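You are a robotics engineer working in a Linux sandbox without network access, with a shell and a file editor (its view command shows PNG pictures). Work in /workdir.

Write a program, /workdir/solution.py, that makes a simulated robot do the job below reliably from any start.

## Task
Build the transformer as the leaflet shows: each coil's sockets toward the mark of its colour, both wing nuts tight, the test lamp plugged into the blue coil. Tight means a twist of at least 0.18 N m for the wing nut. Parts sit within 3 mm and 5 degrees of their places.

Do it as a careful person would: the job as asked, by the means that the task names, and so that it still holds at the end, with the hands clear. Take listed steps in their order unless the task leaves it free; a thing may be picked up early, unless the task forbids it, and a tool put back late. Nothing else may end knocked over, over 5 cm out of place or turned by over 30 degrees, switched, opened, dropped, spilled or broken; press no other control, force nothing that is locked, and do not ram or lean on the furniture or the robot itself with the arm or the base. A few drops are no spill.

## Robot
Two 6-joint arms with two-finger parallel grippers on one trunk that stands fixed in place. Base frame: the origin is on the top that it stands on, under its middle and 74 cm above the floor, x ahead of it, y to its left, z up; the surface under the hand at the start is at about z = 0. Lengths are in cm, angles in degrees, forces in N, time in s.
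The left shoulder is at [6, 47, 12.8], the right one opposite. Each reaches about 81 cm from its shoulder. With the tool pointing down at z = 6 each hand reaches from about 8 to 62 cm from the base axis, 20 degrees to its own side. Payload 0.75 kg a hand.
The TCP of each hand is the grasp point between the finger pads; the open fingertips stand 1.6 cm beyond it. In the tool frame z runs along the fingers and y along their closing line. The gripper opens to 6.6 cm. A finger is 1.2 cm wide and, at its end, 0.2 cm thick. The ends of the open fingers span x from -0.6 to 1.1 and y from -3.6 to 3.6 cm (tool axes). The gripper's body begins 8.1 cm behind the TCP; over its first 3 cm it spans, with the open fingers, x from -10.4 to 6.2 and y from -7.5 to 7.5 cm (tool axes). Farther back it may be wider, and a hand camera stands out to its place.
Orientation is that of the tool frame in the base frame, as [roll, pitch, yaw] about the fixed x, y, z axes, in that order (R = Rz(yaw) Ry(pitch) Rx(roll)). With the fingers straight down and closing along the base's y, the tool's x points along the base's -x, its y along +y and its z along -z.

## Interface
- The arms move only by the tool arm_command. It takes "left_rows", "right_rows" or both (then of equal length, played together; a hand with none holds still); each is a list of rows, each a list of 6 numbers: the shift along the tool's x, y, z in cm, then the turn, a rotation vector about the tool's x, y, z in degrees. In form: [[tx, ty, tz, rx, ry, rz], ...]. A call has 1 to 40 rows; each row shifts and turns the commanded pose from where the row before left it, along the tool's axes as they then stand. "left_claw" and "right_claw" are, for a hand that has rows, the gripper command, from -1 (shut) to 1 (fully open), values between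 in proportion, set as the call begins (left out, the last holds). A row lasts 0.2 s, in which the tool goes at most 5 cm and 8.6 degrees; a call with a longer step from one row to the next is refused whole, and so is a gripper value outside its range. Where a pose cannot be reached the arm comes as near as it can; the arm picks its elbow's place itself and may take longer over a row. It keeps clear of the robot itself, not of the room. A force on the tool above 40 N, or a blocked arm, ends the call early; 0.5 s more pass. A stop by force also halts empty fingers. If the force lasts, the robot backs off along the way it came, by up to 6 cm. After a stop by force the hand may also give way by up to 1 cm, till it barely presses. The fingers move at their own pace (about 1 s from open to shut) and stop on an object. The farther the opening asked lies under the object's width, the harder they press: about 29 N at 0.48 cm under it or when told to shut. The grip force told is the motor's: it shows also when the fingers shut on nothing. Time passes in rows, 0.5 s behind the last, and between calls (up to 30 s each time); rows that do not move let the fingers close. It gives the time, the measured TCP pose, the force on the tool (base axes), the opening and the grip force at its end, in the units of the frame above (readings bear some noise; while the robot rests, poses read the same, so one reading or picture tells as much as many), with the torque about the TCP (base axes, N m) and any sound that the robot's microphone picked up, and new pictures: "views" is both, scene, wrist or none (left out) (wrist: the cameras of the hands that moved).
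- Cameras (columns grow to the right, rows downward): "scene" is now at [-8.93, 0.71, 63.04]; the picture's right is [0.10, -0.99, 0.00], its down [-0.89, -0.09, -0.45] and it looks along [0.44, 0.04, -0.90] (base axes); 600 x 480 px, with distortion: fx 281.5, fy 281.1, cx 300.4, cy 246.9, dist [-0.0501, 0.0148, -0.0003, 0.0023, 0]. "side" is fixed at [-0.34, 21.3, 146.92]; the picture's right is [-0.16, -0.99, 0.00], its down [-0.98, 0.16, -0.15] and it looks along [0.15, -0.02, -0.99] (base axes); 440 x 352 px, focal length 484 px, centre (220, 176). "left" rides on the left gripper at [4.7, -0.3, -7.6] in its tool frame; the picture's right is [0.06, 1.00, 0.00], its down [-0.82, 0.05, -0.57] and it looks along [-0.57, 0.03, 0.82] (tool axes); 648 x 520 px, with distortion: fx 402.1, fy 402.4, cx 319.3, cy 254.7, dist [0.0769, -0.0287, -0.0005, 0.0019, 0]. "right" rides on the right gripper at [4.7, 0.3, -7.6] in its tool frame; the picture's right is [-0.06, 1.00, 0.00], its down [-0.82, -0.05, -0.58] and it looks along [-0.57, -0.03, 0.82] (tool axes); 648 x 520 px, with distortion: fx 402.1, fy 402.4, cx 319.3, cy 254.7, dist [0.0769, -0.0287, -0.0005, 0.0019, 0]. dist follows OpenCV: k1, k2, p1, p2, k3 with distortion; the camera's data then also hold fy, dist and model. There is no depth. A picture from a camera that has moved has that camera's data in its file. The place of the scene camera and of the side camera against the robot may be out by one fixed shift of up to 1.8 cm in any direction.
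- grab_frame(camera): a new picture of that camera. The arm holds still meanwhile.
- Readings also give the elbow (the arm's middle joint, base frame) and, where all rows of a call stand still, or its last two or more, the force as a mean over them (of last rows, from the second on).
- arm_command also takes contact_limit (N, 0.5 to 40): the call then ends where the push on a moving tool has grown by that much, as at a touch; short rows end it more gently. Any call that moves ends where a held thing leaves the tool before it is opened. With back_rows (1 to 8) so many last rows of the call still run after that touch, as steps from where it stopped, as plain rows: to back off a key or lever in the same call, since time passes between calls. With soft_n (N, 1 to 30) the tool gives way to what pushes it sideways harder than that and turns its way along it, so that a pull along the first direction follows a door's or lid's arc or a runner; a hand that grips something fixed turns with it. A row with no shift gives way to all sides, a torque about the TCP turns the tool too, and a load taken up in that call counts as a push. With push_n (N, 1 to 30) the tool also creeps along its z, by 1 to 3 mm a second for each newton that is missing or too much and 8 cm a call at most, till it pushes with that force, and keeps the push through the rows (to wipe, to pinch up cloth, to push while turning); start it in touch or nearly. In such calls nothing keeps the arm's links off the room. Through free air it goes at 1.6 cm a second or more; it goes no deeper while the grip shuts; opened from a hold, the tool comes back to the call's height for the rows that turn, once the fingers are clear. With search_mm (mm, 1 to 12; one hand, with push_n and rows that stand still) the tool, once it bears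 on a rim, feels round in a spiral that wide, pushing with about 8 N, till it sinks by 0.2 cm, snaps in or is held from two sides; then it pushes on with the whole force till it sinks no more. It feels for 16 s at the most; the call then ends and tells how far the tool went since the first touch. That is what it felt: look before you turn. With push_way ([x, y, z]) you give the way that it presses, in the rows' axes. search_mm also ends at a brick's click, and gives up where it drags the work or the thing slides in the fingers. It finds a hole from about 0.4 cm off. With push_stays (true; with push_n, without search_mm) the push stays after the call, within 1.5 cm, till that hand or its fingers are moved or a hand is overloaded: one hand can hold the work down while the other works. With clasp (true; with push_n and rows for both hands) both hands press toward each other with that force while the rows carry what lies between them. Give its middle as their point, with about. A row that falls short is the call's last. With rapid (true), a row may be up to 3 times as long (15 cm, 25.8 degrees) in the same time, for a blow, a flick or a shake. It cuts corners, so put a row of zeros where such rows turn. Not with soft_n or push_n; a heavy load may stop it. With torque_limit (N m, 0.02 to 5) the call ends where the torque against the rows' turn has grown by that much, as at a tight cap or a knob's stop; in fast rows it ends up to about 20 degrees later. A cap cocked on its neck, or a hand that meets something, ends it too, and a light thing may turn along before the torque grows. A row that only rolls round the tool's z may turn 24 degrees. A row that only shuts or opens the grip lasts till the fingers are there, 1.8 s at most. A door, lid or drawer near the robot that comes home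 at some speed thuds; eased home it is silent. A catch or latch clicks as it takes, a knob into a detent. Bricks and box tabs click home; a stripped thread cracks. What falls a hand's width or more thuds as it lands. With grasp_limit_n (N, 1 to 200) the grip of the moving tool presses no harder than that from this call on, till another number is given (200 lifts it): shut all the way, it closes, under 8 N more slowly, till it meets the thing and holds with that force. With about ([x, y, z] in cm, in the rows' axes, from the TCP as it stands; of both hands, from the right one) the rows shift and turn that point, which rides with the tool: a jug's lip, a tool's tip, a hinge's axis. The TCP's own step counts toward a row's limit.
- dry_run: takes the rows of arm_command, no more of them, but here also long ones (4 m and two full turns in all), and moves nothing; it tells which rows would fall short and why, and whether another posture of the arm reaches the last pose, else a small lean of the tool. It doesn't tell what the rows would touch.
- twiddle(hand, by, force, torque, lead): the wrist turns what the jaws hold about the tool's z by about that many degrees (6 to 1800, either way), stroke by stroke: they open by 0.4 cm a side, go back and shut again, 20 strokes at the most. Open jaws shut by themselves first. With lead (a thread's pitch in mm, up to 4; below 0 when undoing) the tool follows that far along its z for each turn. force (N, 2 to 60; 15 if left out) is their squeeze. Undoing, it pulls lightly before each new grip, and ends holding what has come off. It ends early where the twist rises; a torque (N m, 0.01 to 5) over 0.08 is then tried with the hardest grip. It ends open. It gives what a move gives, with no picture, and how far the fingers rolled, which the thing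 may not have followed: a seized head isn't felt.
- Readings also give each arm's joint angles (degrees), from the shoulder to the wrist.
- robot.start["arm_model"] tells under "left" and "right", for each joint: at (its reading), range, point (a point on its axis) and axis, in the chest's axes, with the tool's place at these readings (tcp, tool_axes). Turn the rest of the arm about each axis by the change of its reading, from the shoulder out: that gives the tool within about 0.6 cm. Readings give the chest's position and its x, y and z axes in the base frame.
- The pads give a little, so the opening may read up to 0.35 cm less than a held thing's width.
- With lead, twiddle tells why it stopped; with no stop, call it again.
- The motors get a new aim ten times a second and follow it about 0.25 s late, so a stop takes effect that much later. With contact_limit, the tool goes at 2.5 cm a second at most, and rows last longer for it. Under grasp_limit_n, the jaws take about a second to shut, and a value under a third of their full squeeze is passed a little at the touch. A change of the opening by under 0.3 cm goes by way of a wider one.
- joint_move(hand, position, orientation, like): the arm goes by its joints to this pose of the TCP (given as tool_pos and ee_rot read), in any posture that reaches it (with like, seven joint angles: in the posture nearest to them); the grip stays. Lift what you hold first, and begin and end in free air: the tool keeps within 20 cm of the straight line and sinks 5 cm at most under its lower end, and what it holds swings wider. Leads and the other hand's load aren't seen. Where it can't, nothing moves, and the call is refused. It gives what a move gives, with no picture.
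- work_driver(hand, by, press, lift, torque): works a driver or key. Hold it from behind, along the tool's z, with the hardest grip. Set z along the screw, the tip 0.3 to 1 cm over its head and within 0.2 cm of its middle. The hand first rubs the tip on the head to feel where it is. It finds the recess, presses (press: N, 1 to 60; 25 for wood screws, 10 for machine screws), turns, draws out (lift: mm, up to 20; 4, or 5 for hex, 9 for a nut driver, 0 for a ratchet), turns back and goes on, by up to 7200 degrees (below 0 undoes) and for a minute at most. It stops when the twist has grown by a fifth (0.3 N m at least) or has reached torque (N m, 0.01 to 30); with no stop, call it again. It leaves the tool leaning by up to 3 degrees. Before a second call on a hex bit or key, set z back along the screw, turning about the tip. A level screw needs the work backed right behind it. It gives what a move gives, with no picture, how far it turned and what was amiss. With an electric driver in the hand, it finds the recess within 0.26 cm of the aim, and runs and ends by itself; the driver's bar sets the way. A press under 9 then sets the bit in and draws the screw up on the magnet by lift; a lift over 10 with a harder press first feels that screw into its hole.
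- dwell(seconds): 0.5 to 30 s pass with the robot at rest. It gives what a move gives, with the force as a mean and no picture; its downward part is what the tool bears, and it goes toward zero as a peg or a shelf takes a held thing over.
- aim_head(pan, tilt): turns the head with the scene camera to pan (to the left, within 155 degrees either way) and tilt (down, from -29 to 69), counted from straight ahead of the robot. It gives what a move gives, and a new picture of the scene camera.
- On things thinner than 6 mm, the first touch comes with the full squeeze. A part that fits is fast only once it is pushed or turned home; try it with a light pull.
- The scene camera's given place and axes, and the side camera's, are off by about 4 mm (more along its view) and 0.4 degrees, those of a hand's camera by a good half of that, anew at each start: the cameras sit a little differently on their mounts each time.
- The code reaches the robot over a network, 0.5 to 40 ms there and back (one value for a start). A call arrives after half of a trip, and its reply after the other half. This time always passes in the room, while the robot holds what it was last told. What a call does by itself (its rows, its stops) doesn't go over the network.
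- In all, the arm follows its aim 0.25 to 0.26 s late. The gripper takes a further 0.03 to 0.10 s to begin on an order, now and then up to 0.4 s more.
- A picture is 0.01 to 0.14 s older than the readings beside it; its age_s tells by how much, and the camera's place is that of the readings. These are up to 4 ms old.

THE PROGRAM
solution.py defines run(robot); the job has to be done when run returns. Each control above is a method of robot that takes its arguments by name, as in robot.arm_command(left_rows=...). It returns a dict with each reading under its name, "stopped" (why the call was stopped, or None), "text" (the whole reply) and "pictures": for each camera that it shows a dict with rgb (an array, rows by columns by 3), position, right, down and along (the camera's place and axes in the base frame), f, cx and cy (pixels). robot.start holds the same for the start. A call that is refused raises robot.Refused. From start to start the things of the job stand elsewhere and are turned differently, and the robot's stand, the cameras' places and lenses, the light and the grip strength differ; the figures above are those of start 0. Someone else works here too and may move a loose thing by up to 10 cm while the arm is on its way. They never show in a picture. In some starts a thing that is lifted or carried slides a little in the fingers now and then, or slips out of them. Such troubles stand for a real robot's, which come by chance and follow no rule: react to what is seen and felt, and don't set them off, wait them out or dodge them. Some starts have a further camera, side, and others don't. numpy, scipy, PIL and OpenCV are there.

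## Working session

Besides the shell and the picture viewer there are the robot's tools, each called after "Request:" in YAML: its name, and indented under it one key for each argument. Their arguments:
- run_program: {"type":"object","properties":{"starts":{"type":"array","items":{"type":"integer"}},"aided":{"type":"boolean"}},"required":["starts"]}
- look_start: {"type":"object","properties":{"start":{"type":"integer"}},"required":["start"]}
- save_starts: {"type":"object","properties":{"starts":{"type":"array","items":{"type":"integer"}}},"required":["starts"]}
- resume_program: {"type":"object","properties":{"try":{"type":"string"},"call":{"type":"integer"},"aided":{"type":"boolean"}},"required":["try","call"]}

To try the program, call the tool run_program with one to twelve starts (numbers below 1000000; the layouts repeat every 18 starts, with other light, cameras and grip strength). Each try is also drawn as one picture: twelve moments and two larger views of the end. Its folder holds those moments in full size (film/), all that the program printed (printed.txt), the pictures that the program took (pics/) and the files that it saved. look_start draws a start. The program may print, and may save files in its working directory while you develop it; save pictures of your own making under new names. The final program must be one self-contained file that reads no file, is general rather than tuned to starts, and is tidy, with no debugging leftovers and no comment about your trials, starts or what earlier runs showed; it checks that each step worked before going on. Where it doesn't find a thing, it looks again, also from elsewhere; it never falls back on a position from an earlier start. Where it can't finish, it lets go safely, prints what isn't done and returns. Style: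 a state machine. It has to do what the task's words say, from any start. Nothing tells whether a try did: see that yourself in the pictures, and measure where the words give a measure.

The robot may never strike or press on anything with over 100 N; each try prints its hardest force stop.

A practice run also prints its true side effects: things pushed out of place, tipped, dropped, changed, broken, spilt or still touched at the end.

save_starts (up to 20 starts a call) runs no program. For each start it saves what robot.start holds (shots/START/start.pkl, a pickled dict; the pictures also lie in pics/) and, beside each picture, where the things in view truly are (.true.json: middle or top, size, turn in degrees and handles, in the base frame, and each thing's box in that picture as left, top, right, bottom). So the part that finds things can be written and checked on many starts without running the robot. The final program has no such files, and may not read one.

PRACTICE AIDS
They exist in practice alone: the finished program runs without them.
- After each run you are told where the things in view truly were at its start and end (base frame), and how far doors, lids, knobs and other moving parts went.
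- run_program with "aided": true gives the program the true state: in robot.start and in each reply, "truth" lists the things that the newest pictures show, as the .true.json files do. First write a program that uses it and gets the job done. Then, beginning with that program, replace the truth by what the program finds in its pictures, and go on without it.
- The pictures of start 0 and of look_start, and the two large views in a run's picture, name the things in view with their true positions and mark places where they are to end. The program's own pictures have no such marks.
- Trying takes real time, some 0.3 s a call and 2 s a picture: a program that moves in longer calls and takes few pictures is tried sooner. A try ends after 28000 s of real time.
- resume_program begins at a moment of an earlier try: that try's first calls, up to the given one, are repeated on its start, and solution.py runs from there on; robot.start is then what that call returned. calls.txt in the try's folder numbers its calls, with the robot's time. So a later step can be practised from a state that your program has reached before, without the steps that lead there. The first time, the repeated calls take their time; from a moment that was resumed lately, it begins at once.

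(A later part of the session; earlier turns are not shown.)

```bash
cd /workdir && cat src/40_arm.py src/50_plan.py
```

```text
# ---------------------------------------------------------------------------------------------- arms

JOINTS = [0, 1, 3, 4, 5, 6]
FRICTION_LEAD = np.array([[0.09, 0.45, 0.2, 0.1, 0.1, 0.12], [-0.09, -0.7, -0.4, -0.1, -0.1, -0.12]])
LOADED = np.array([0, 1, 1, 0, 0, 0])
JOINT_SCATTER = 0.08
STILL = [0.0] * 6
FULL_OPENING = 6.6


def hand_pose(p, yaw, lean=(0, 0, 0)):
    return pose(p, rot(lean) @ rot(Z, yaw) @ DOWN)


class Arm:
    """One arm's kinematics, its last readings, and the pose that it is commanded to."""

    def __init__(self, hand, start):
        model, chest = start["arm_model"][hand], pose(start["chest position"], np.transpose(start["chest axes"]))
        self.hand, self.side = hand, 1 if hand == "left" else -1
        self.zero, self.limits = np.array(model["at"])[JOINTS], np.array(model["range"])[JOINTS].T
        self.points = apply(chest, model["point"])[JOINTS]
        self.axes = unit(np.array(model["axis"])[JOINTS]) @ chest[:3, :3].T
        self.tip = chest @ pose(model["tcp"], rot(rotvec(np.transpose(model["tool_axes"]))))
        self.read(start)
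        self.command, self.friction = self.reading, FRICTION_LEAD.copy()

    def read(self, reply):
        position, angles, joints, self.width, self.grip, force, moment = (reply[f"{self.hand}_{key}"] for key in (
            "tool_pos", "ee_rot", "joint angles", "grip_width", "grip_force", "contact_force", "moment"))
        self.reading = pose(position, Rotation.from_euler("xyz", angles, degrees=True).as_matrix())
        self.joints, self.force, self.moment = np.array(joints)[JOINTS], np.array(force), np.array(moment)
        self.jacobian = self.forward(self.joints)[1]

    def forward(self, joints):
        """The tool's pose and its step for a degree of each joint."""
        G, points, axes = np.eye(4), [], []
        for point, axis, angle in zip(self.points, self.axes, joints - self.zero):
            points.append(apply(G, point))
            axes.append(G[:3, :3] @ axis)
            R = rot(axis, angle)
            G = G @ pose(point - R @ point, R)
        T = G @ self.tip
        return T, np.r_[np.radians(np.cross(axes, T[:3, 3] - points)).T, np.transpose(axes)]

    def lean_and_yaw(self, T):
        """A tool's attitude, with the yaw counted in the range that the last joint can reach."""
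        axis = np.cross(-Z, T[:3, 2])
        lean = unit(axis) * np.degrees(np.arctan2(norm(axis), -T[2, 2]))
        outward = T[:2, 3] - self.points[0, :2]
        middle = np.degrees(np.arctan2(outward[1], outward[0]))
        return lean, middle + wrap(yaw_of(rot(-lean) @ T[:3, :3] @ DOWN) - middle)

    def solve(self, T):
        """The joint angles for a pose, or None if it is out of easy reach."""
        outward = T[:2, 3] - self.points[0, :2]
        swing = -self.side * np.degrees(np.arctan2(outward[1], outward[0]))
        joints = np.array([swing, 10, 75, 0, 95, swing + self.side * self.lean_and_yaw(T)[1]])
        for _ in range(25):
            here, jacobian = self.forward(joints)
            step = np.linalg.solve(jacobian.T @ jacobian + 1e-4 * np.eye(6), jacobian.T @ gap(T, here))
            joints = joints + step * min(1, 30 / max(np.abs(step).max(), 1e-9))
            if np.abs(step).max() < 0.05:
                room = np.minimum(joints - self.limits[0], self.limits[1] - joints)
                return joints if (room > [5, 5, 18, 5, 5, 8]).all() and joints[4] > 15 else None
        return None

    def line(self, A, B, stride):
        """Poses from A (left out) to B, as far apart as a row may go."""
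        (lean0, yaw0), (lean1, yaw1) = self.lean_and_yaw(A), self.lean_and_yaw(B)
        turn = np.hypot(norm(lean1 - lean0), yaw1 - yaw0)
        count = int(max(norm(B[:3, 3] - A[:3, 3]) / stride, turn / 7.5)) + 1
        return [hand_pose(A[:3, 3] + t * (B[:3, 3] - A[:3, 3]), yaw0 + t * (yaw1 - yaw0), lean0 + t * (lean1 - lean0))
                for t in np.arange(1, count + 1) / count]

    def rows(self, poses):
        """The rows that take the command through these poses."""
        rows = []
        for B in poses:
            step = gap(B, self.command)
            rolling = norm(step[:3]) + norm(np.cross(step[3:], B[:3, 2])) < 1e-6
            count = int(max(norm(step[:3]) / 4.8, norm(step[3:]) / (23.5 if rolling else 8.4))) + 1
            for _ in range(count):
                rows.append((both(self.command).T @ step / count).tolist())
                self.command = nudged(self.command, step / count)
        return rows

    def roll_left(self):
        """How far the tool can still turn clockwise."""
        return self.limits[1, 5] + np.sign(self.jacobian[3:, 5] @ self.reading[:3, 2]) * -self.joints[5] - 6

    def twist(self):
        """The torque against a clockwise turn of the tool."""
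        return -self.moment @ self.reading[:3, 2]

    def lead(self):
        """By how much the command is ahead of each joint."""
        return np.linalg.solve(self.jacobian, gap(self.command, self.reading))

    def lead_for(self, motion, lead):
        """The leads that just overcome friction for joints that are to move, and leave the others at rest."""
        upper, lower = self.friction
        margin = np.minimum(0.3, (upper - lower) / 2)
        resting = np.clip(lead, lower + margin, upper - margin)
        return np.where(np.abs(motion) < 0.02, resting, np.where(motion > 0, upper, lower))

    def learn(self, asked, moved):
        """Corrects the leads at which the joints break loose, after a move in free air."""
        went = np.abs(moved) > 0.1
        rising = np.where(went, moved, asked) > 0
        surplus = self.lead() - np.where(rising, *self.friction)
        surplus *= np.where(went, 1, 1.5 * (surplus * asked > 0)) * (0.3 + 0.2 * LOADED)
        self.friction += np.where([rising, ~rising], 1, np.where(LOADED, 0.5 * went, 1)) * surplus
        excess = np.maximum(np.diff(self.friction, axis=0) - 0.7 * np.diff(FRICTION_LEAD, axis=0), 0)
        self.friction += excess * [[0.5], [-0.5]]


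class Trouble(Exception):
    """A step didn't work."""


class Stopped(Trouble):
    """A move ended early."""


class Lost(Trouble):
    """A thing isn't where it was thought to be."""

    def __init__(self, name, what):
        super().__init__(f"the {name} {what}")
        self.name = name


class Rig:
    """The robot as the job uses it. Poses are true ones, as the belief has them."""

    def __init__(self, robot):
        self.robot = robot
        self.arms = {hand: Arm(hand, robot.start) for hand in HANDS}
        views = {hand: View(hand, robot.start["pictures"][hand]) for hand in HANDS}
        self.belief = Belief(self.arms, {hand: inv(self.arms[hand].reading) @ views[hand].told for hand in HANDS})
        for hand in HANDS:
            self.belief.absorb(views[hand], [hand])

    def call(self, control, **arguments):
        reply = getattr(self.robot, control)(**arguments)
        for hand, arm in self.arms.items():
            before = arm.reading
            arm.read(reply)
            self.belief.moved(hand, gap(arm.reading, before))
        return reply

    def picture(self, camera):
        view = View(camera, self.robot.grab_frame(camera=camera)["pictures"][camera])
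        if camera in HANDS:
            view.cover_fingers(self.belief.value[camera, "mount"], self.arms[camera].width)
        return view

    def look(self, camera, unsure=()):
        return self.belief.observe(self.picture(camera), unsure)

    def send(self, hand, poses, pause=1, opening=None, **options):
        """Commands poses as the readings have them."""
        arm = self.arms[hand]
        if opening is not None:
            options[hand + "_claw"] = float(np.clip(2 * opening / FULL_OPENING - 1, -1, 1))
        rows = (arm.rows(poses) if poses else []) + [STILL] * pause
        for first in range(0, len(rows), 40):
            reply = self.call("arm_command", **{hand + "_rows": rows[first:first + 40]}, **options)
            if reply["stopped"] or "out of reach" in reply["text"]:
                arm.command = arm.reading
                raise Stopped(f"the {hand} arm was stopped: {reply['stopped'] or 'out of reach'}")

    def go(self, hand, *goals, stride=3.0, opening=None):
        """Moves through poses in free air, with the joints' friction allowed for."""
        arm, path, poses = self.arms[hand], [self.belief[hand]], []
        for goal in goals:
            path += arm.line(path[-1], goal, stride)
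        joints, jacobian, lead = arm.joints, arm.jacobian, arm.lead()
        for A, B in zip(path, path[1:]):
            motion = np.linalg.solve(jacobian.T @ jacobian + 1e-4 * np.eye(6), jacobian.T @ gap(B, A))
            joints = joints + motion
            jacobian, lead = arm.forward(joints)[1], arm.lead_for(motion, lead)
            poses.append(nudged(B, jacobian @ lead - self.belief.reading_error(hand, jacobian)))
        self.send(hand, poses, opening=opening)
        arm.learn(0 * motion, motion * (np.abs(motion) > 0.25))

    def step(self, hand, goal, point, weights, free=True):
        """One short move of a point toward its goal. Joints that would add more scatter than help stay at rest."""
        arm, tool = self.arms[hand], self.belief[hand]
        measure = weights[:, None] * lever(point - tool[:3, 3])
        effect, error = measure @ arm.jacobian, measure @ gap(goal, tool)
        choices = []
        for used in itertools.product((0, 1), repeat=6):
            A = effect * used
            asked = np.linalg.solve(A.T @ A + 1e-4 * np.eye(6), A.T @ error)
            choices.append((norm(A @ asked - error) ** 2 + JOINT_SCATTER ** 2 * (A * A).sum(), asked))
        asked, before = min(choices, key=lambda choice: choice[0])[1], arm.reading
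        lead = arm.lead_for(asked, arm.lead())
        shares = np.linspace(0, 1, int(norm(arm.jacobian[:3] @ asked) / 0.6) + 2)[1:]
        self.send(hand, [nudged(before, arm.jacobian @ (lead + share * asked)) for share in shares])
        if free:
            arm.learn(asked, np.linalg.solve(arm.jacobian, gap(arm.reading, before)))
        return asked.any()

    def miss(self, hand, goal, point, weights):
        tool = self.belief[hand]
        return norm(weights * (lever(point - tool[:3, 3]) @ gap(goal, tool)))

    def settle(self, hand, goal, point, weights, tolerance, tries=6):
        for _ in range(tries):
            if self.miss(hand, goal, point, weights) < tolerance or not self.step(hand, goal, point, weights):
                break

    def roll(self, hand, degrees, stride, **options):
        """Turns the tool about its own axis, clockwise as seen from the wrist."""
        shares = np.linspace(0, 1, int(abs(degrees) / stride) + 2)[1:]
        self.send(hand, [self.arms[hand].command @ turned(share * degrees) for share in shares], **options)

    def grip(self, hand, opening):
        self.send(hand, [], pause=2 + int(abs(opening - self.arms[hand].width) / 3), opening=opening)
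# ------------------------------------------------------------------------------------------ planning

Handle = collections.namedtuple("Handle", "centre axis width bite")
Seat = collections.namedtuple("Seat", "base place entry")
Grasp = collections.namedtuple("Grasp", "hand handle tool seat")
FINGERTIPS, WRIST, REACH = 1.62, 20.0, 59.0
TRUNK = np.array([[[-6.0, -6, 0], [6, 6, 60]]])

COIL_HANDLES = [Handle([0, 0, 3.2], X, 5.2, 1.0)]
NUT_HANDLES = [Handle([0, 0, 1.15], Y, 3.36, 0.8)]
HANDLES = {"core": [Handle([0, k * LIMB, 5.1], Y, 2.0, 1.0) for k in (1, -1)],
           "red coil": COIL_HANDLES, "blue coil": COIL_HANDLES,
           "yoke": [Handle([0, 0, 1], X, 2.0, 0.65)],
           "clamp bar": [Handle([0, 0, 0.4], X, 2.0, 0.3)],
           "first nut": NUT_HANDLES, "second nut": NUT_HANDLES,
           "lamp": [Handle([0, 0, 0.87], Y, 3.6, 0.55)]}


def screwed(name, seat):
    return name in NUTS and seat.base == "stand"


def variants(name, seat):
    """A seat in all the turns in which the thing may sit in it."""
    yaws = range(0, 180, 45) if screwed(name, seat) else (0, 180) if SHAPES[name].symmetric else (0,)
    return [seat._replace(place=seat.place @ turned(yaw)) for yaw in yaws]


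class Planner:
    """Chooses grasps and paths that are in reach and clear of the things."""

    def __init__(self, rig):
        self.arms, self.belief = rig.arms, rig.belief

    def goal(self, seat):
        return self.belief[seat.base] @ seat.place

    def clearance(self, boxes, T, skip=()):
        """How far boxes at a pose are from the lying things and the robot's trunk."""
        corners = apply(T, boxes[:, CORNERS, range(3)].reshape(-1, 3))
        lo, hi, least = corners.min(0) - 4, corners.max(0) + 4, distance(TRUNK, corners)
        for name in self.belief.known - {"board", *skip, *self.belief.holder}:
            shape, B = SHAPES[name], self.belief[name]
            points = apply(B, shape.frame)
            if (points.min(0) < hi).all() and (points.max(0) > lo).all():
                least = min(least, distance(boxes, apply(inv(T), points)),
                            distance(shape.boxes, apply(inv(B), corners)))
        return least

    def room(self, boxes, T, skip=()):
        """The same with the board and the table."""
        lowest = apply(T, boxes[:, CORNERS, range(3)])[..., 2].min()
        return min(self.clearance(boxes, T, skip), lowest - self.ground(T[:3, 3]))

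    def ground(self, point):
        """The level of the board, or beside it of the table."""
        board = self.belief["board"]
        on_board = (np.abs(apply(inv(board), point))[:2] < SHAPES["board"].hi[:2] + 1).all()
        return board[2, 3] - (0 if on_board else BOARD_TOP)

    def stretch(self, hand, T):
        """The distance of the wrist from the shoulder."""
        return norm(T[:3, 3] - WRIST * T[:3, 2] - self.arms[hand].points[1])

    def in_reach(self, hand, T):
        """A pose leaned toward the shoulder as far as the arm needs."""
        axis = unit(np.cross(T[:3, 3] - self.arms[hand].points[1], Z))
        for _ in range(30):
            if self.stretch(hand, T) < REACH - 1:
                break
            T = nudged(T, np.r_[0, 0, 0, 2 * axis])
        return T

    def strain(self, hand, T, lift):
        """The cost of holding the tool at a pose and lifting it from there."""
        lean, stretch = np.degrees(np.arccos(np.clip(-T[2, 2], -1, 1))), self.stretch(hand, raised(T, lift))
        return lean / 60 + max(stretch - 54, 0) ** 2 / 20 if lean < 56 and stretch < REACH else np.inf

    def crowding(self, name, grasp, T, gap):
        """The cost of what is near the hand at a pose, with its fingers that much wider than the thing."""
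        room = self.room(hand_boxes(grasp.handle.width + gap), T, [name])
        return 6 * max(0.25 - room, 0) if room > -0.1 and self.arms[grasp.hand].solve(T) is not None else np.inf

    def best_grasp(self, name, here, seats):
        """The cost and the grasp that best takes a thing from a pose to one of the seats."""
        goals, found = [self.goal(seat) for seat in seats], []
        leans = [0] if screwed(name, seats[0]) else range(-180, 180, 10)
        for handle, way, lean, hand in itertools.product(HANDLES[name], (1, -1), leans, HANDS):
            closing = way * handle.axis
            along = rot(handle.axis, lean) @ (X if handle.axis[2] else -Z)
            for share in (1, 0.7, 0.3) if (here[:3, :3] @ along)[2] < -0.5 else ():
                tool = pose(handle.centre + along * (share * handle.bite - FINGERTIPS),
                            np.array([np.cross(closing, along), closing, along]).T)
                cost = self.strain(hand, here @ tool, 2) + 1.5 * (1 - share)
                for seat, goal in zip(seats, goals) if cost < np.inf else ():
                    end = goal @ tool
                    facing = end[:2, 0] @ unit(self.arms[hand].points[0, :2] - goal[:2, 3])
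                    found.append((cost + self.strain(hand, end, seat.entry + 1) - 0.3 * facing,
                                  Grasp(hand, handle, tool, seat)))
        best = np.inf, None
        for cost, grasp in sorted(found, key=lambda item: item[0]):
            if cost < best[0]:
                cost += self.crowding(name, grasp, here @ grasp.tool, 1.0)
            if cost < best[0]:
                cost += self.crowding(name, grasp, self.goal(grasp.seat) @ grasp.tool, 0.3)
            if cost < best[0]:
                best = cost, grasp
        return best

    def spots(self, name, toward):
        """Free places for standing a thing on the board: those on its way toward a point come first."""
        shape, board, here = SHAPES[name], self.belief["board"], self.belief[name][:3, 3]
        places = [pose([x, y, 0], rot(Z, yaw)) for x in np.arange(-10, 11, 2.5) for y in np.arange(-25, 26, 2.5)
                  for yaw in range(0, 180 if shape.symmetric else 360, 45)]
        for place in sorted(places, key=lambda T: norm(apply(board, T[:3, 3]) - [here, toward]).sum()):
            inside = (np.abs(apply(place, shape.frame))[:, :2] < SHAPES["board"].hi[:2] - 1).all()
            if inside and self.clearance(shape.boxes, board @ place, [name]) > 2.5:
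                yield Seat("board", place, 0.5)

    def next_grasp(self, name, seat):
        """The grasp that takes a thing to its seat, or else to a place from where another grasp does."""
        here, seats = self.belief[name], variants(name, seat)
        cost, grasp = self.best_grasp(name, here, seats)
        ways = [(cost, grasp)] if grasp else []
        for spot in self.spots(name, self.goal(seat)[:3, 3]) if cost > 3 else ():
            onward = self.best_grasp(name, self.goal(spot), seats)[0]
            if onward < 3:
                cost, grasp = self.best_grasp(name, here, variants(name, spot))
                ways += [(cost + onward + 2, grasp)] if grasp else []
            if len(ways) > 12:
                break
        if not ways:
            raise Trouble(f"no grasp takes the {name} to its place")
        return min(ways, key=lambda item: item[0])[1]

    def nearest_spot(self, name, grasp):
        """A place for standing a held thing."""
        tool, ways = inv(self.belief.value[name]), []
        for spot in self.spots(name, self.belief[name][:3, 3]):
            for seat in variants(name, spot):
                T = self.goal(seat) @ tool
                cost = self.strain(grasp.hand, T, 2) + abs(gap(T, self.belief[grasp.hand])[5]) / 180
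                if cost < np.inf and self.crowding(name, grasp, T, 1.0) < 1:
                    ways.append((cost, seat))
            if len(ways) > 12:
                break
        if not ways:
            raise Trouble(f"there is no place to stand the {name}")
        return min(ways, key=lambda item: item[0])[1]

    def route(self, hand, goal, width):
        """Poses that rise, pass over the things and come down on a goal."""
        arm, start, belief = self.arms[hand], self.belief[hand], self.belief
        bodies = [(hand_boxes(width), np.eye(4))]
        bodies += [(SHAPES[name].boxes, belief.value[name]) for name, by in belief.holder.items() if by == hand]
        line, rises = [start] + arm.line(start, goal, 1.5), []
        for T in line:
            rise = 0.0
            while rise < 18 and min(self.room(boxes, self.in_reach(hand, raised(T, rise)) @ B)
                                    for boxes, B in bodies) < 1.3:
                rise += 0.75
            rises.append(rise)
        if max(rises) == 0:
            return [goal]
        rises = np.array([max(rises[max(i - 1, 0):i + 2]) for i in range(len(line))])
        ridge = [0]
        while ridge[-1] < len(line) - 1:
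            slopes = (rises[ridge[-1] + 1:] - rises[ridge[-1]]) / np.arange(1, len(line) - ridge[-1])
            ridge.append(len(line) - 1 - slopes[::-1].argmax())
        return [self.in_reach(hand, raised(line[i], rises[i])) for i in ridge] + [goal]
```

```bash
cd /workdir && cat src/60_hand.py src/70_job.py
```

```text
# ------------------------------------------------------------------------------------------ handling

SEATED, ON_STUD = 0.2, 1.0
FIRST_TWIST, TIGHT = 0.14, 0.42
REGRIP_OPENING = 4.8


class Handler:
    """Picks things up, sets them in, screws them on and lets go of them."""

    def __init__(self, rig):
        self.rig, self.arms, self.belief, self.planner = rig, rig.arms, rig.belief, Planner(rig)

    def travel(self, hand, goal, opening=None):
        width = max(self.arms[hand].width, opening or 0)
        self.rig.go(hand, *self.planner.route(hand, goal, width), opening=opening)

    def rise(self, hand, height):
        tool = self.belief[hand]
        self.rig.go(hand, raised(tool, min(height, 2.5)), self.planner.in_reach(hand, raised(tool, height)), stride=1.2)

    def sight(self, hand, name, shift, turn):
        """Looks at a thing that may have shifted and turned by so much. Tells whether it was seen."""
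        self.belief.loosen(name, spread(shift, turn))
        return seen(name, self.rig.look(hand, [name]))

    def approach(self, name, grasp):
        """Brings the open fingers round a thing."""
        rig, belief, hand = self.rig, self.belief, grasp.hand
        self.travel(hand, self.planner.in_reach(hand, raised(belief[name] @ grasp.tool, 5)), FULL_OPENING)
        if not self.sight(hand, name, [0.3, 0.3, 0.02], [0.1, 0.1, 3]):
            raise Lost(name, "isn't where it was")
        rig.go(hand, raised(belief[name] @ grasp.tool, 2.5), raised(belief[name] @ grasp.tool, 0.5), stride=1.2,
               opening=min(grasp.handle.width + 1.6, FULL_OPENING))
        if not self.sight(hand, name, [0.1, 0.1, 0.01], [0.1, 0.1, 1]):
            raise Lost(name, "isn't where it was")

    def take(self, name, grasp, tolerance=0.13):
        """Shuts the fingers on a thing, which lines it up with them."""
        belief, hand, handle = self.belief, grasp.hand, grasp.handle
        goal = belief[name] @ grasp.tool
        self.rig.settle(hand, goal, goal[:3, 3], spread([0.7, 0.7, 1], 0.04), tolerance)
        self.rig.grip(hand, 0)
        if not self.gripped(grasp):
            raise Lost(name, "wasn't caught by the fingers")
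        belief.attach(name, hand)
        belief.loosen(name, spread([0.08, 0.4, 0.05], [4, 1, 6]))
        held, change = belief.entry(name)
        axis, offset = held[:3, :3] @ handle.axis, held[:3, :3] @ handle.centre
        swing = np.degrees(np.cross(axis, np.sign(axis[1]) * Y))
        belief.tell((lever(offset) @ change)[[1, 3, 5]], [-held[1, 3] - offset[1], swing[0], swing[2]],
                    [0.04, 0.7, 0.7])

    def gripped(self, grasp):
        return -0.4 < self.arms[grasp.hand].width - grasp.handle.width < 0.15

    def check_hold(self, name, grasp, shift=0.03, turn=0.4):
        """Looks how a thing sits in the fingers. Gives the fits of the things around."""
        view = self.rig.picture(grasp.hand)
        fits = self.belief.follow(view, name, shift, turn)
        DEBUG("held", {k: np.round(v, 2) for k, v in fits.items()})
        around = self.belief.observe(view)
        if not (seen(name, fits) and self.gripped(grasp)):
            raise Trouble(f"the {name} has slipped")
        return around

    def level(self, name, seat):
        return (inv(self.planner.goal(seat)) @ self.belief[name])[2, 3]

    def aim(self, name, seat, height):
        """For a held thing at a height over a seat: the tool's pose, the point that counts, the errors' weights."""
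        place, swing = raised(self.planner.goal(seat), height), 0.015 * SHAPES[name].radius
        return place @ inv(self.belief.value[name]), place[:3, 3], spread([1, 1, 0.35], [max(swing, 0.04), 0.04, swing])

    def lower(self, name, seat, to, stride, pushes):
        """Lowers a held thing step by step, pushing a little harder where it sticks. Tells whether it got there."""
        stalls = 0
        while (before := self.level(name, seat)) > to and stalls < pushes:
            height = max(before - stride, to - 0.2) - 0.4 * stalls
            self.rig.step(self.belief.holder[name], *self.aim(name, seat, height), free=False)
            stalls = stalls + 1 if before - self.level(name, seat) < 0.08 else 0
            DEBUG("level", inv(self.planner.goal(seat)) @ self.belief[name])
        return before <= to

    def put_down(self, name, grasp):
        """Stands a held thing on the board."""
        hand, seat = grasp.hand, grasp.seat
        self.travel(hand, self.planner.in_reach(hand, self.aim(name, seat, 2.5)[0]))
        self.belief.follow(view := self.rig.picture(hand), name, 0.08, 1.5)
        self.belief.observe(view)
        self.rig.go(hand, self.aim(name, seat, 0.8)[0], stride=0.7)
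        self.lower(name, seat, -0.15, 0.5, 1)

    def set_in(self, name, grasp):
        """Brings a held thing over its seat and lowers it, feeling whether it goes in."""
        rig, hand, seat = self.rig, grasp.hand, grasp.seat
        pushes = 4 if name == "lamp" else 2
        self.travel(hand, self.planner.in_reach(hand, self.aim(name, seat, seat.entry + 2)[0]))
        around = self.check_hold(name, grasp, 0.08, 1.5)
        built = np.reshape([around[other] for other in ("stand", "core", seat.base) if other in around], (-1, 2))
        if (built[:, 0] - 0.4) @ built[:, 1] < -5:
            raise Lost("stand", "isn't where it was")
        rig.go(hand, self.aim(name, seat, seat.entry + 0.6)[0], stride=0.7)
        for _ in range(5):
            rig.settle(hand, *self.aim(name, seat, seat.entry + 0.3), 0.1, 4)
            self.check_hold(name, grasp)
            rig.settle(hand, *self.aim(name, seat, seat.entry + 0.25), 0.05)
            DEBUG("hover", inv(self.planner.goal(seat)) @ self.belief[name], self.belief.doubt(name, seat.base))
            if self.lower(name, seat, seat.entry - 0.35, 0.35, pushes):
                self.lower(name, seat, 0.03, 0.6, 1 if name in NUTS else pushes)
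            self.check_hold(name, grasp, 0.05, 1)
            DEBUG("end", inv(self.planner.goal(seat)) @ self.belief[name])
            if self.level(name, seat) < (ON_STUD if name in NUTS else SEATED):
                return
        raise Trouble(f"the {name} doesn't go in")

    def let_go(self, name, grasp):
        """Opens the fingers and draws them off. Tells whether the thing is seen to have stayed."""
        if name in self.belief.holder:
            self.belief.detach(name)
        self.rig.grip(grasp.hand, min(grasp.handle.width + 0.7, FULL_OPENING))
        self.rise(grasp.hand, 5.5)
        self.rig.grip(grasp.hand, FULL_OPENING)
        return self.sight(grasp.hand, name, 0.08, 1.5)

    def stroke(self, name, grasp):
        """Gives a held nut up to half a turn. Tells whether it has come tight."""
        arm, belief, hand = self.arms[grasp.hand], self.belief, grasp.hand
        start, level = arm.joints[5], belief.relative(name, "stand")[2, 3]
        try:
            self.rig.roll(hand, min(180, arm.roll_left()), 12, torque_limit=FIRST_TWIST)
        except Stopped:
            for _ in range(14):
                if arm.twist() > TIGHT or arm.roll_left() < 4 or not self.gripped(grasp):
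                    break
                self.rig.roll(hand, 4, 4, pause=2)
        level -= PITCH * abs(arm.joints[5] - start) / 360
        place = pose([*grasp.seat.place[:2, 3], level], rot(Z, yaw_of(belief.relative(name, "stand"))))
        belief.mount(name, "stand", place, spread(0.03, [0.3, 0.3, 3]))
        return arm.twist() > TIGHT

    def regrip(self, name, grasp):
        """Takes a nut on its stud anew, half a turn back."""
        belief, hand = self.belief, grasp.hand
        self.rig.grip(hand, REGRIP_OPENING)
        self.rig.roll(hand, -180, 23)
        belief.value[name] = belief.value[name] @ turned(180)
        if not self.sight(hand, name, 0.02, [0.1, 0.1, 2]):
            raise Lost(name, "isn't on its stud as it was")
        DEBUG("nut", belief.relative(name, "stand"), belief.relative(hand, name))
        self.take(name, grasp, 0.2)
# ----------------------------------------------------------------------------------------------- job

ORDER = ("core", "red coil", "blue coil", "yoke", "clamp bar", *NUTS, "lamp")
WORK_AREA = np.array([[10, -35], [55, 35]])
LOOKOUTS = [(-1.5, 27, 23), (-11, 25, 22), (9, 25, 22), (-2, 16, 24), (-11, 14, 22), (7, 14, 22), (-2, 36, 24)]
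WAITING = (-1.5, 35, 23)
MOST_TROUBLES = 8


class Job:
    """The state machine. Each state is a method that gives the next state."""

    def __init__(self, robot):
        self.rig = Rig(robot)
        self.handler = Handler(self.rig)
        self.robot, self.belief, self.planner = robot, self.rig.belief, self.handler.planner
        self.name, self.grasp, self.red_side = ORDER[0], None, None
        self.built, self.studs, self.troubles, self.inspected = {}, {}, collections.Counter(), False

    def run(self, state):
        while state:
            try:
                DEBUG("=====", state.__name__, self.name) if not hasattr(self, "hook") else self.hook(state)
                state = state()
            except (Trouble, self.robot.Refused) as trouble:
                print(f"Trouble at the {self.name}: {trouble}.")
                if isinstance(trouble, Lost):
                    self.belief.forget(trouble.name)
                self.troubles[self.name] += 1
                state = self.recover if self.troubles[self.name] <= MOST_TROUBLES else self.give_up

    # Helpers

    def seat(self, name):
        """Where a part belongs."""
        if name == "core":
            return Seat("stand", pose(), 2.0)
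        if name.endswith("coil"):
            upon = turned(180 * round(yaw_of(self.belief.relative("core", "stand")) / 180))
            return Seat("core", upon @ pose([0, LIMB * self.red_side * (1 if name == "red coil" else -1), 2]), 4.6)
        if name == "yoke":
            return Seat("core", pose(CORE_HEIGHT * Z), 0.6)
        if name == "clamp bar":
            return Seat("stand", pose(BAR_LEVEL * Z), STUD_TOP - BAR_LEVEL)
        if name == "lamp":
            return Seat("blue coil", pose(SOCKETS), LAMP_PINS)
        level = BAR_LEVEL + BAR_THICKNESS
        return Seat("stand", pose([0, POST * self.studs[name], level]), STUD_TOP - level)

    def offset(self, name):
        return inv(self.planner.goal(self.seat(name))) @ self.belief[name]

    def in_place(self, name):
        """Whether a part sits in its seat; for a nut, on its stud."""
        T, nut = self.offset(name), name in NUTS
        yaw = 0 if nut else wrap(yaw_of(T), 180 if SHAPES[name].symmetric else 360)
        return norm(T[:2, 3]) < 0.3 and abs(T[2, 3]) < (ON_STUD if nut else 0.3) and max(tilt_of(T), abs(yaw)) < 5

    def station(self, hand, place):
        """Takes a hand over its end of the board, looking along it."""
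        board, side = self.belief["board"], self.rig.arms[hand].side
        yaw = wrap(yaw_of(board), 180)
        goal = hand_pose(board[:3, 3] + rot(Z, yaw) @ (np.array(place) * [1, side, 1]), yaw - 90 * side)
        if norm(gap(goal, self.belief[hand]) * spread(1, 0.1)) > 2:
            self.handler.travel(hand, self.planner.in_reach(hand, goal), FULL_OPENING)

    def rests(self, name):
        """The ways in which a part may lie, the likeliest first."""
        level = self.belief["board"][2, 3]
        stored = [pose((level - SHAPES[FIXTURES[name]].lo[2]) * Z)] if name in FIXTURES else []
        return stored + [pose(level * Z)]

    def read_marks(self, views):
        """Which of the stand's marks is the red one."""
        lead = 0
        for view, side in itertools.product(views, (1, -1)):
            points = MARK * [1, side, 1] + np.outer(np.linspace(-2.2, 2.2, 9), Y)
            points = apply(inv(self.belief.camera(view)[0]) @ self.belief["stand"], points)
            for pixel in view.pixel(points[view.shows(points)]):
                lead += side * (view.colour(pixel[None], [RED], 2) - view.colour(pixel[None], [BLUE], 2))
        return np.sign(lead) if abs(lead) > 3 else None

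    # States

    def locate(self):
        """Finds the stand and the board with the head's camera."""
        belief, views = self.belief, [self.rig.picture("scene")]
        if not belief.discover(views, "stand", [pose(PLATE_TOP * Z)], WORK_AREA):
            raise Trouble("the stand isn't to be seen")
        for name, place in self.built.items():
            belief.mount(name, "stand", place, spread(0.03, 0.2))
        around = belief["stand"][:2, 3] + [[-10], [10]]
        if "board" not in belief.known and not belief.discover(views, "board", [pose(BOARD_TOP * Z)], around):
            raise Trouble("the board isn't to be seen")
        return self.survey

    def survey(self):
        """Looks over the board, from other places too while the next part isn't found."""
        belief = self.belief
        area = belief["board"][:2, 3] + np.outer([-1, 1], SHAPES["board"].hi[:2] + 2)
        for lookout in LOOKOUTS:
            for hand in HANDS:
                self.station(hand, lookout)
            views = [self.rig.picture(camera) for camera in (*HANDS, "scene")]
            support = collections.Counter()
            for view in views[::-1]:
                for name, (fit, weight) in belief.observe(view).items():
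                    support[name] += (fit - FOUND + 0.1) * weight / SHAPES[name].weight
            DEBUG("support", {k: round(float(v), 2) for k, v in support.items()})
            if support["stand"] < 0:
                raise Lost("stand", "isn't where it was")
            for name in PARTS:
                if support[name] < -0.1 and name not in belief.holder:
                    belief.forget(name)
                    self.built.pop(name, None)
            self.red_side = self.red_side or self.read_marks(views)
            for name in PARTS:
                if name not in belief.known and belief.discover(views, name, self.rests(name), area):
                    stored = belief.relative(name, "board")[2, 3] > 0.5
                    if stored and name in FIXTURES and FIXTURES[name] not in belief.known:
                        belief.mount(FIXTURES[name], name, pose(), spread(0.1, 0.1))
            DEBUG("dumpviews") if not hasattr(self, "hook") else self.hook(views)
            if self.red_side and (self.name in belief.known or self.name in self.built):
                return self.choose
        raise Trouble(f"the {self.name} isn't to be seen")

    def choose(self):
        """Takes the leaflet's first step that isn't done, and plans its grasp."""
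        todo = [name for name in ORDER if name not in self.built]
        if not todo:
            self.inspected, was = True, self.inspected
            return self.finish if was else self.survey
        name = self.name = todo[0]
        self.inspected = False
        if name not in self.belief.known:
            return self.survey
        if name in NUTS and not self.studs:
            self.studs = dict(zip(NUTS, (1, -1)))
            if NUTS[1] in self.belief.known and np.subtract(*(self.belief.relative(n, "stand")[1, 3] for n in NUTS)) < 0:
                self.studs = dict(zip(NUTS, (-1, 1)))
        if self.in_place(name) and name not in NUTS:
            return self.confirm
        self.grasp = self.planner.next_grasp(name, self.seat(name))
        DEBUG("grasp", self.grasp.hand, self.grasp.tool, self.grasp.seat.base, self.grasp.seat.place)
        return self.pick

    def pick(self):
        name, grasp = self.name, self.grasp
        self.station(HANDS[grasp.hand == "left"], WAITING)
        self.handler.approach(name, grasp)
        self.handler.take(name, grasp)
        if name in NUTS and self.in_place(name):
            return self.screw
        self.handler.rise(grasp.hand, 2.5)
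        self.handler.check_hold(name, grasp, 0.1, 2)
        return self.put_down if grasp.seat.base == "board" else self.place

    def put_down(self):
        self.handler.put_down(self.name, self.grasp)
        return self.release

    def place(self):
        self.handler.set_in(self.name, self.grasp)
        return self.screw if self.name in NUTS else self.release

    def screw(self):
        for _ in range(24):
            if self.handler.stroke(self.name, self.grasp):
                return self.release
            self.handler.regrip(self.name, self.grasp)
        raise Trouble("the nut doesn't come tight")

    def release(self):
        if not self.handler.let_go(self.name, self.grasp):
            raise Lost(self.name, "hasn't stayed where it was put")
        DEBUG("released", self.offset(self.name))
        return self.confirm if self.grasp.seat.base != "board" and self.in_place(self.name) else self.choose

    def confirm(self):
        """Notes a part as built in, resting flat on its seat."""
        name, seat, T = self.name, self.seat(self.name), self.offset(self.name)
        flat, change = self.belief.between(self.belief.thing(seat.base), self.belief.thing(name))
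        self.belief.loosen(name, spread([0, 0, 0.2], [2, 2, 0]))
        error = gap(seat.place @ turned(yaw_of(T)), flat)
        self.belief.tell(change[2:5], error[2:5], [0.02, 0.15, 0.15])
        self.built[name] = self.belief.relative(name, "stand")
        return self.choose

    def recover(self):
        """Gets both hands free and clear, standing a held thing on the board."""
        belief, grasp = self.belief, self.grasp
        if self.name in belief.holder and self.handler.gripped(grasp) and not self.in_place(self.name):
            if norm((offset := self.offset(self.name))[:2, 3]) < 1:
                self.handler.rise(grasp.hand, 1.5 + max(self.seat(self.name).entry - offset[2, 3], 0))
            self.grasp = grasp._replace(seat=self.planner.nearest_spot(self.name, grasp))
            return self.put_down
        if self.name in belief.holder:
            belief.forget(self.name)
        if grasp and self.rig.arms[grasp.hand].width < FULL_OPENING - 0.3:
            self.rig.grip(grasp.hand, min(grasp.handle.width + 1, FULL_OPENING))
            self.handler.rise(grasp.hand, 5)
        return self.survey if "stand" in belief.known and "board" in belief.known else self.locate

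    def give_up(self):
        print("Not done:", ", ".join(name for name in ORDER if name not in self.built))

    def finish(self):
        print("The transformer is built.")


def run(robot):
    job = Job(robot)
    job.run(job.locate)
```

```bash
cd /workdir && cat dev/harness.py dev/job.py dev/mk.py dev/ld.py dev/p.sh dev/mont.py; ls runs; ls runs/016_start3 | head -30
```

```text
# ---- dev harness
import pickle, base64, time as _time, builtins, traceback
np.set_printoptions(suppress=True, linewidth=220, precision=2)
_F = open('dev.txt', 'w')
def print(*a, **k):
    builtins.print(*a, file=_F, flush=True)
    if a and isinstance(a[0], str) and a[0].startswith(('Trouble', 'Not done', 'The trans')): builtins.print(*a)
class Spy:
    def __init__(s, robot, n=0):
        s.r, s.start, s.Refused, s.n, s.log, s.truth, s.rig = robot, robot.start, robot.Refused, n, [], robot.start.get('truth'), None
    def __getattr__(s, k):
        def f(**a):
            try: r = getattr(s.r, k)(**a)
            finally: s.n += 1
            if r.get('truth'): s.truth = r['truth']
            s.log.append((s.n, k, a, {q: v for q, v in r.items() if q != 'pictures'}, {h: x.command for h, x in s.rig.arms.items()} if s.rig else None))
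            if k not in ('grab_frame', 'aim_head', 'dry_run'):
                h = a.get('hand') or ('left' if 'left_rows' in a else 'right')
                extra = [l for l in r['text'].split('\n') if not l.startswith(('left_', 'right_', 'chest', 'head', 'time_s', 'left joints', 'right joints')) and l.strip()]
                print('  #%d %.0fs %s %s p%s F%s M%s w%.2f g%.0f %s' % (s.n, r['time_s'], k[:7], h[0], r[h + '_tool_pos'], r[h + '_contact_force'], r[h + '_moment'], r[h + '_grip_width'], r[h + '_grip_force'], extra or r['stopped'] or ''))
            return r
        return f
TRUE = {'iron core': 'core', 'iron yoke': 'yoke', 'test lamp': 'lamp', 'core stand': 'stand', 'red coil': 0, 'blue coil': 0, 'clamp bar': 0, 'wing nut': 0}
def truth(spy, *names):
    names = ['wing nut' if 'nut' in n else n for n in names]
    for t in spy.truth or []:
        if t['name'] in TRUE and (not names or (TRUE[t['name']] or t['name']) in names): print('   TRUE', t['name'], t['centre'], t['yaw'], t['tilt'], t['foot_top_z'])
def watch(rig):
    spy = rig.robot; spy.rig = rig
    old = Belief.observe
    def observe(b, view, unsure=()):
        f = old(b, view, unsure)
        print('  #%d look %s' % (spy.n, view.camera), ' '.join('%s %.2f/%d' % (n, *v) for n, v in f.items()), *['| %s %s' % (n, ps(b.value[n])) for n in b.holder])
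        if unsure and f.get(unsure[0], (0, 0))[0] < FOUND: truth(spy, *unsure)
        cv2.imwrite('o%04d%s.jpg' % (spy.n, view.camera[0]), overlay(b, view, label=str(spy.n)), [1, 80])
        return f
    Belief.observe = observe
def dump(rig, tag, **more):
    b = rig.belief
    pickle.dump(dict(n=rig.robot.n, arms={h: a.__dict__ for h, a in rig.arms.items()}, belief={k: v for k, v in b.__dict__.items() if k != 'arms'}, more=more), open('s%04d.pkl' % rig.robot.n, 'wb'))
    print('== STATE', rig.robot.n, tag)
def dumpviews(rig, views):
    pickle.dump([dict(v.__dict__, image=np.uint8(v.image), cache={}) for v in views], open('v%04d.pkl' % rig.robot.n, 'wb'))
def restore(robot):
    d = pickle.loads(base64.b64decode(STATE))
    rig = Rig.__new__(Rig); rig.robot = Spy(robot, d['n']); rig.arms = {}
    for h in HANDS:
        rig.arms[h] = Arm.__new__(Arm); rig.arms[h].__dict__.update(d['arms'][h])
    rig.belief = Belief.__new__(Belief); rig.belief.__dict__.update(d['belief']); rig.belief.arms = rig.arms
    return rig, d['more']
def run(robot):
    rig, more = restore(robot) if STATE else (Rig(Spy(robot)), None)
    watch(rig)
    try: main(rig, more)
    except Exception: print(traceback.format_exc()); raise
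    finally:
        pickle.dump(rig.robot.log, open('log.pkl', 'wb')); print('cpu', _time.process_time())
def main(rig, more):
    global Rig
    R = Rig; Rig = lambda r: rig; job = Job(rig.robot); Rig = R
    def hook(state):
        if isinstance(state, list): return dumpviews(rig, state)
        d = {k: v for k, v in job.__dict__.items() if k not in ('rig', 'handler', 'robot', 'belief', 'planner', 'hook', 'grasp')}
        g = job.grasp and (job.grasp.hand, tuple(job.grasp.handle), job.grasp.tool, tuple(job.grasp.seat))
        if state.__name__ in ('confirm', 'recover', 'place', 'put_down', 'screw', 'release'): truth(rig.robot, job.name, 'stand')
        dump(rig, '%s %s' % (state.__name__, job.name), job=d, grasp=g, state=state.__name__)
    job.hook = hook
    state = job.locate
    if more:
        job.__dict__.update(more['job']); g = more['grasp']; state = getattr(job, more['state'])
        job.grasp = g and Grasp(g[0], Handle(*g[1]), g[2], Seat(*g[3]))
    job.run(state)
#!/usr/bin/env python
"""mk.py tail [run call]: dev build; mk.py final"""
import sys,glob,base64
src=''.join(open(f).read()+'\n\n' for f in sorted(glob.glob('/workdir/src/*.py'))).rstrip()+'\n'
import re
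src=re.sub(r'\n{4,}','\n\n\n',src)
if sys.argv[1]=='final': src=re.sub(r'(?m)^ *DEBUG\(.*\n','',src)
else:
    state=None
    if len(sys.argv)>2: state=base64.b64encode(open(glob.glob(f'/workdir/runs/{sys.argv[2]}*/s{int(sys.argv[3]):04d}.pkl')[0],'rb').read())
    src+=open('/workdir/dev/dbg.py').read()+open('/workdir/dev/harness.py').read()+open(f'/workdir/dev/{sys.argv[1]}.py').read()+f'\nSTATE={state!r}\n'
compile(src,'s','exec'); open('/workdir/solution.py','w').write(src); print(len(src.split('\n')),'lines')
import sys,time,pickle,glob; sys.path.insert(0,'/workdir/dev')
from mont import mont
exec(''.join(open(f).read() for f in sorted(glob.glob('/workdir/src/*.py'))+['/workdir/dev/dbg.py']))
np.set_printoptions(suppress=True,linewidth=220,precision=2)
def log(run): return pickle.load(open(glob.glob(f'/workdir/runs/{run}*/log.pkl')[0],'rb'))
def start(n): return pickle.load(open(f'/workdir/shots/{n}/start.pkl','rb'))

def state(run,n):
    d=pickle.load(open(glob.glob(f'/workdir/runs/{run}*/s{n:04d}.pkl')[0],'rb')); rig=Rig.__new__(Rig); rig.arms={}
    for h in HANDS: rig.arms[h]=Arm.__new__(Arm); rig.arms[h].__dict__.update(d['arms'][h])
    rig.belief=Belief.__new__(Belief); rig.belief.__dict__.update(d['belief']); rig.belief.arms=rig.arms; rig.more=d['more']
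    return rig
def views(run,n):
    out=[]
    for d in pickle.load(open(glob.glob(f'/workdir/runs/{run}*/v{n:04d}.pkl')[0],'rb')):
        v=View.__new__(View); v.__dict__.update(d); v.image=np.float32(v.image); out.append(v)
    return out
#!/bin/bash
d=$(ls -d /workdir/runs/${1:-*}* | tail -1); echo $d
cut -c1-${W:-200} $d/dev.txt | sed 's/arm_com //; s/ M\[[^]]*, \([^],]*\)\]/ Mz\1/; s/ w[0-9.]* g[0-9]* $//'
import cv2,sys,numpy as np
def mont(files,out,cols=3,rot=False,scale=1.0):
    ims=[cv2.imread(f) if isinstance(f,str) else f for f in files]
    if rot: ims=[i[::-1,::-1] for i in ims]
    H=max(i.shape[0] for i in ims);W=max(i.shape[1] for i in ims)
    ims=[np.pad(i,((0,H-i.shape[0]),(0,W-i.shape[1]),(0,0))) for i in ims]
    while len(ims)%cols: ims.append(np.zeros_like(ims[0]))
    m=np.vstack([np.hstack(ims[k:k+cols]) for k in range(0,len(ims),cols)])
    if scale!=1: m=cv2.resize(m,None,fx=scale,fy=scale,interpolation=cv2.INTER_CUBIC if scale>1 else cv2.INTER_AREA)
    cv2.imwrite(out,m)
if __name__=='__main__':
    mont(sys.argv[5:],sys.argv[1],int(sys.argv[2]),sys.argv[3]=='r',float(sys.argv[4]))
002_start2
003_start4
004_start5
004_start6
005_start5
006_start5
007_start2
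008_start2
009_start2
010_start2
011_start2
012_start2
013_start0
013_start1
013_start3
014_start0
014_start1
014_start3
015_start3
016_start3
calls.txt
dev.txt
film
film.png
log.pkl
o0251r.jpg
o0253r.jpg
o0257r.jpg
o0259r.jpg
o0266r.jpg
o0269l.jpg
o0271l.jpg
o0279l.jpg
o0281l.jpg
o0283l.jpg
o0287l.jpg
o0288l.jpg
o0297l.jpg
o0298l.jpg
o0306l.jpg
o0307l.jpg
o0310l.jpg
o0311l.jpg
o0314l.jpg
o0317l.jpg
o0324l.jpg
o0326l.jpg
o0328l.jpg
o0332l.jpg
o0334l.jpg
```

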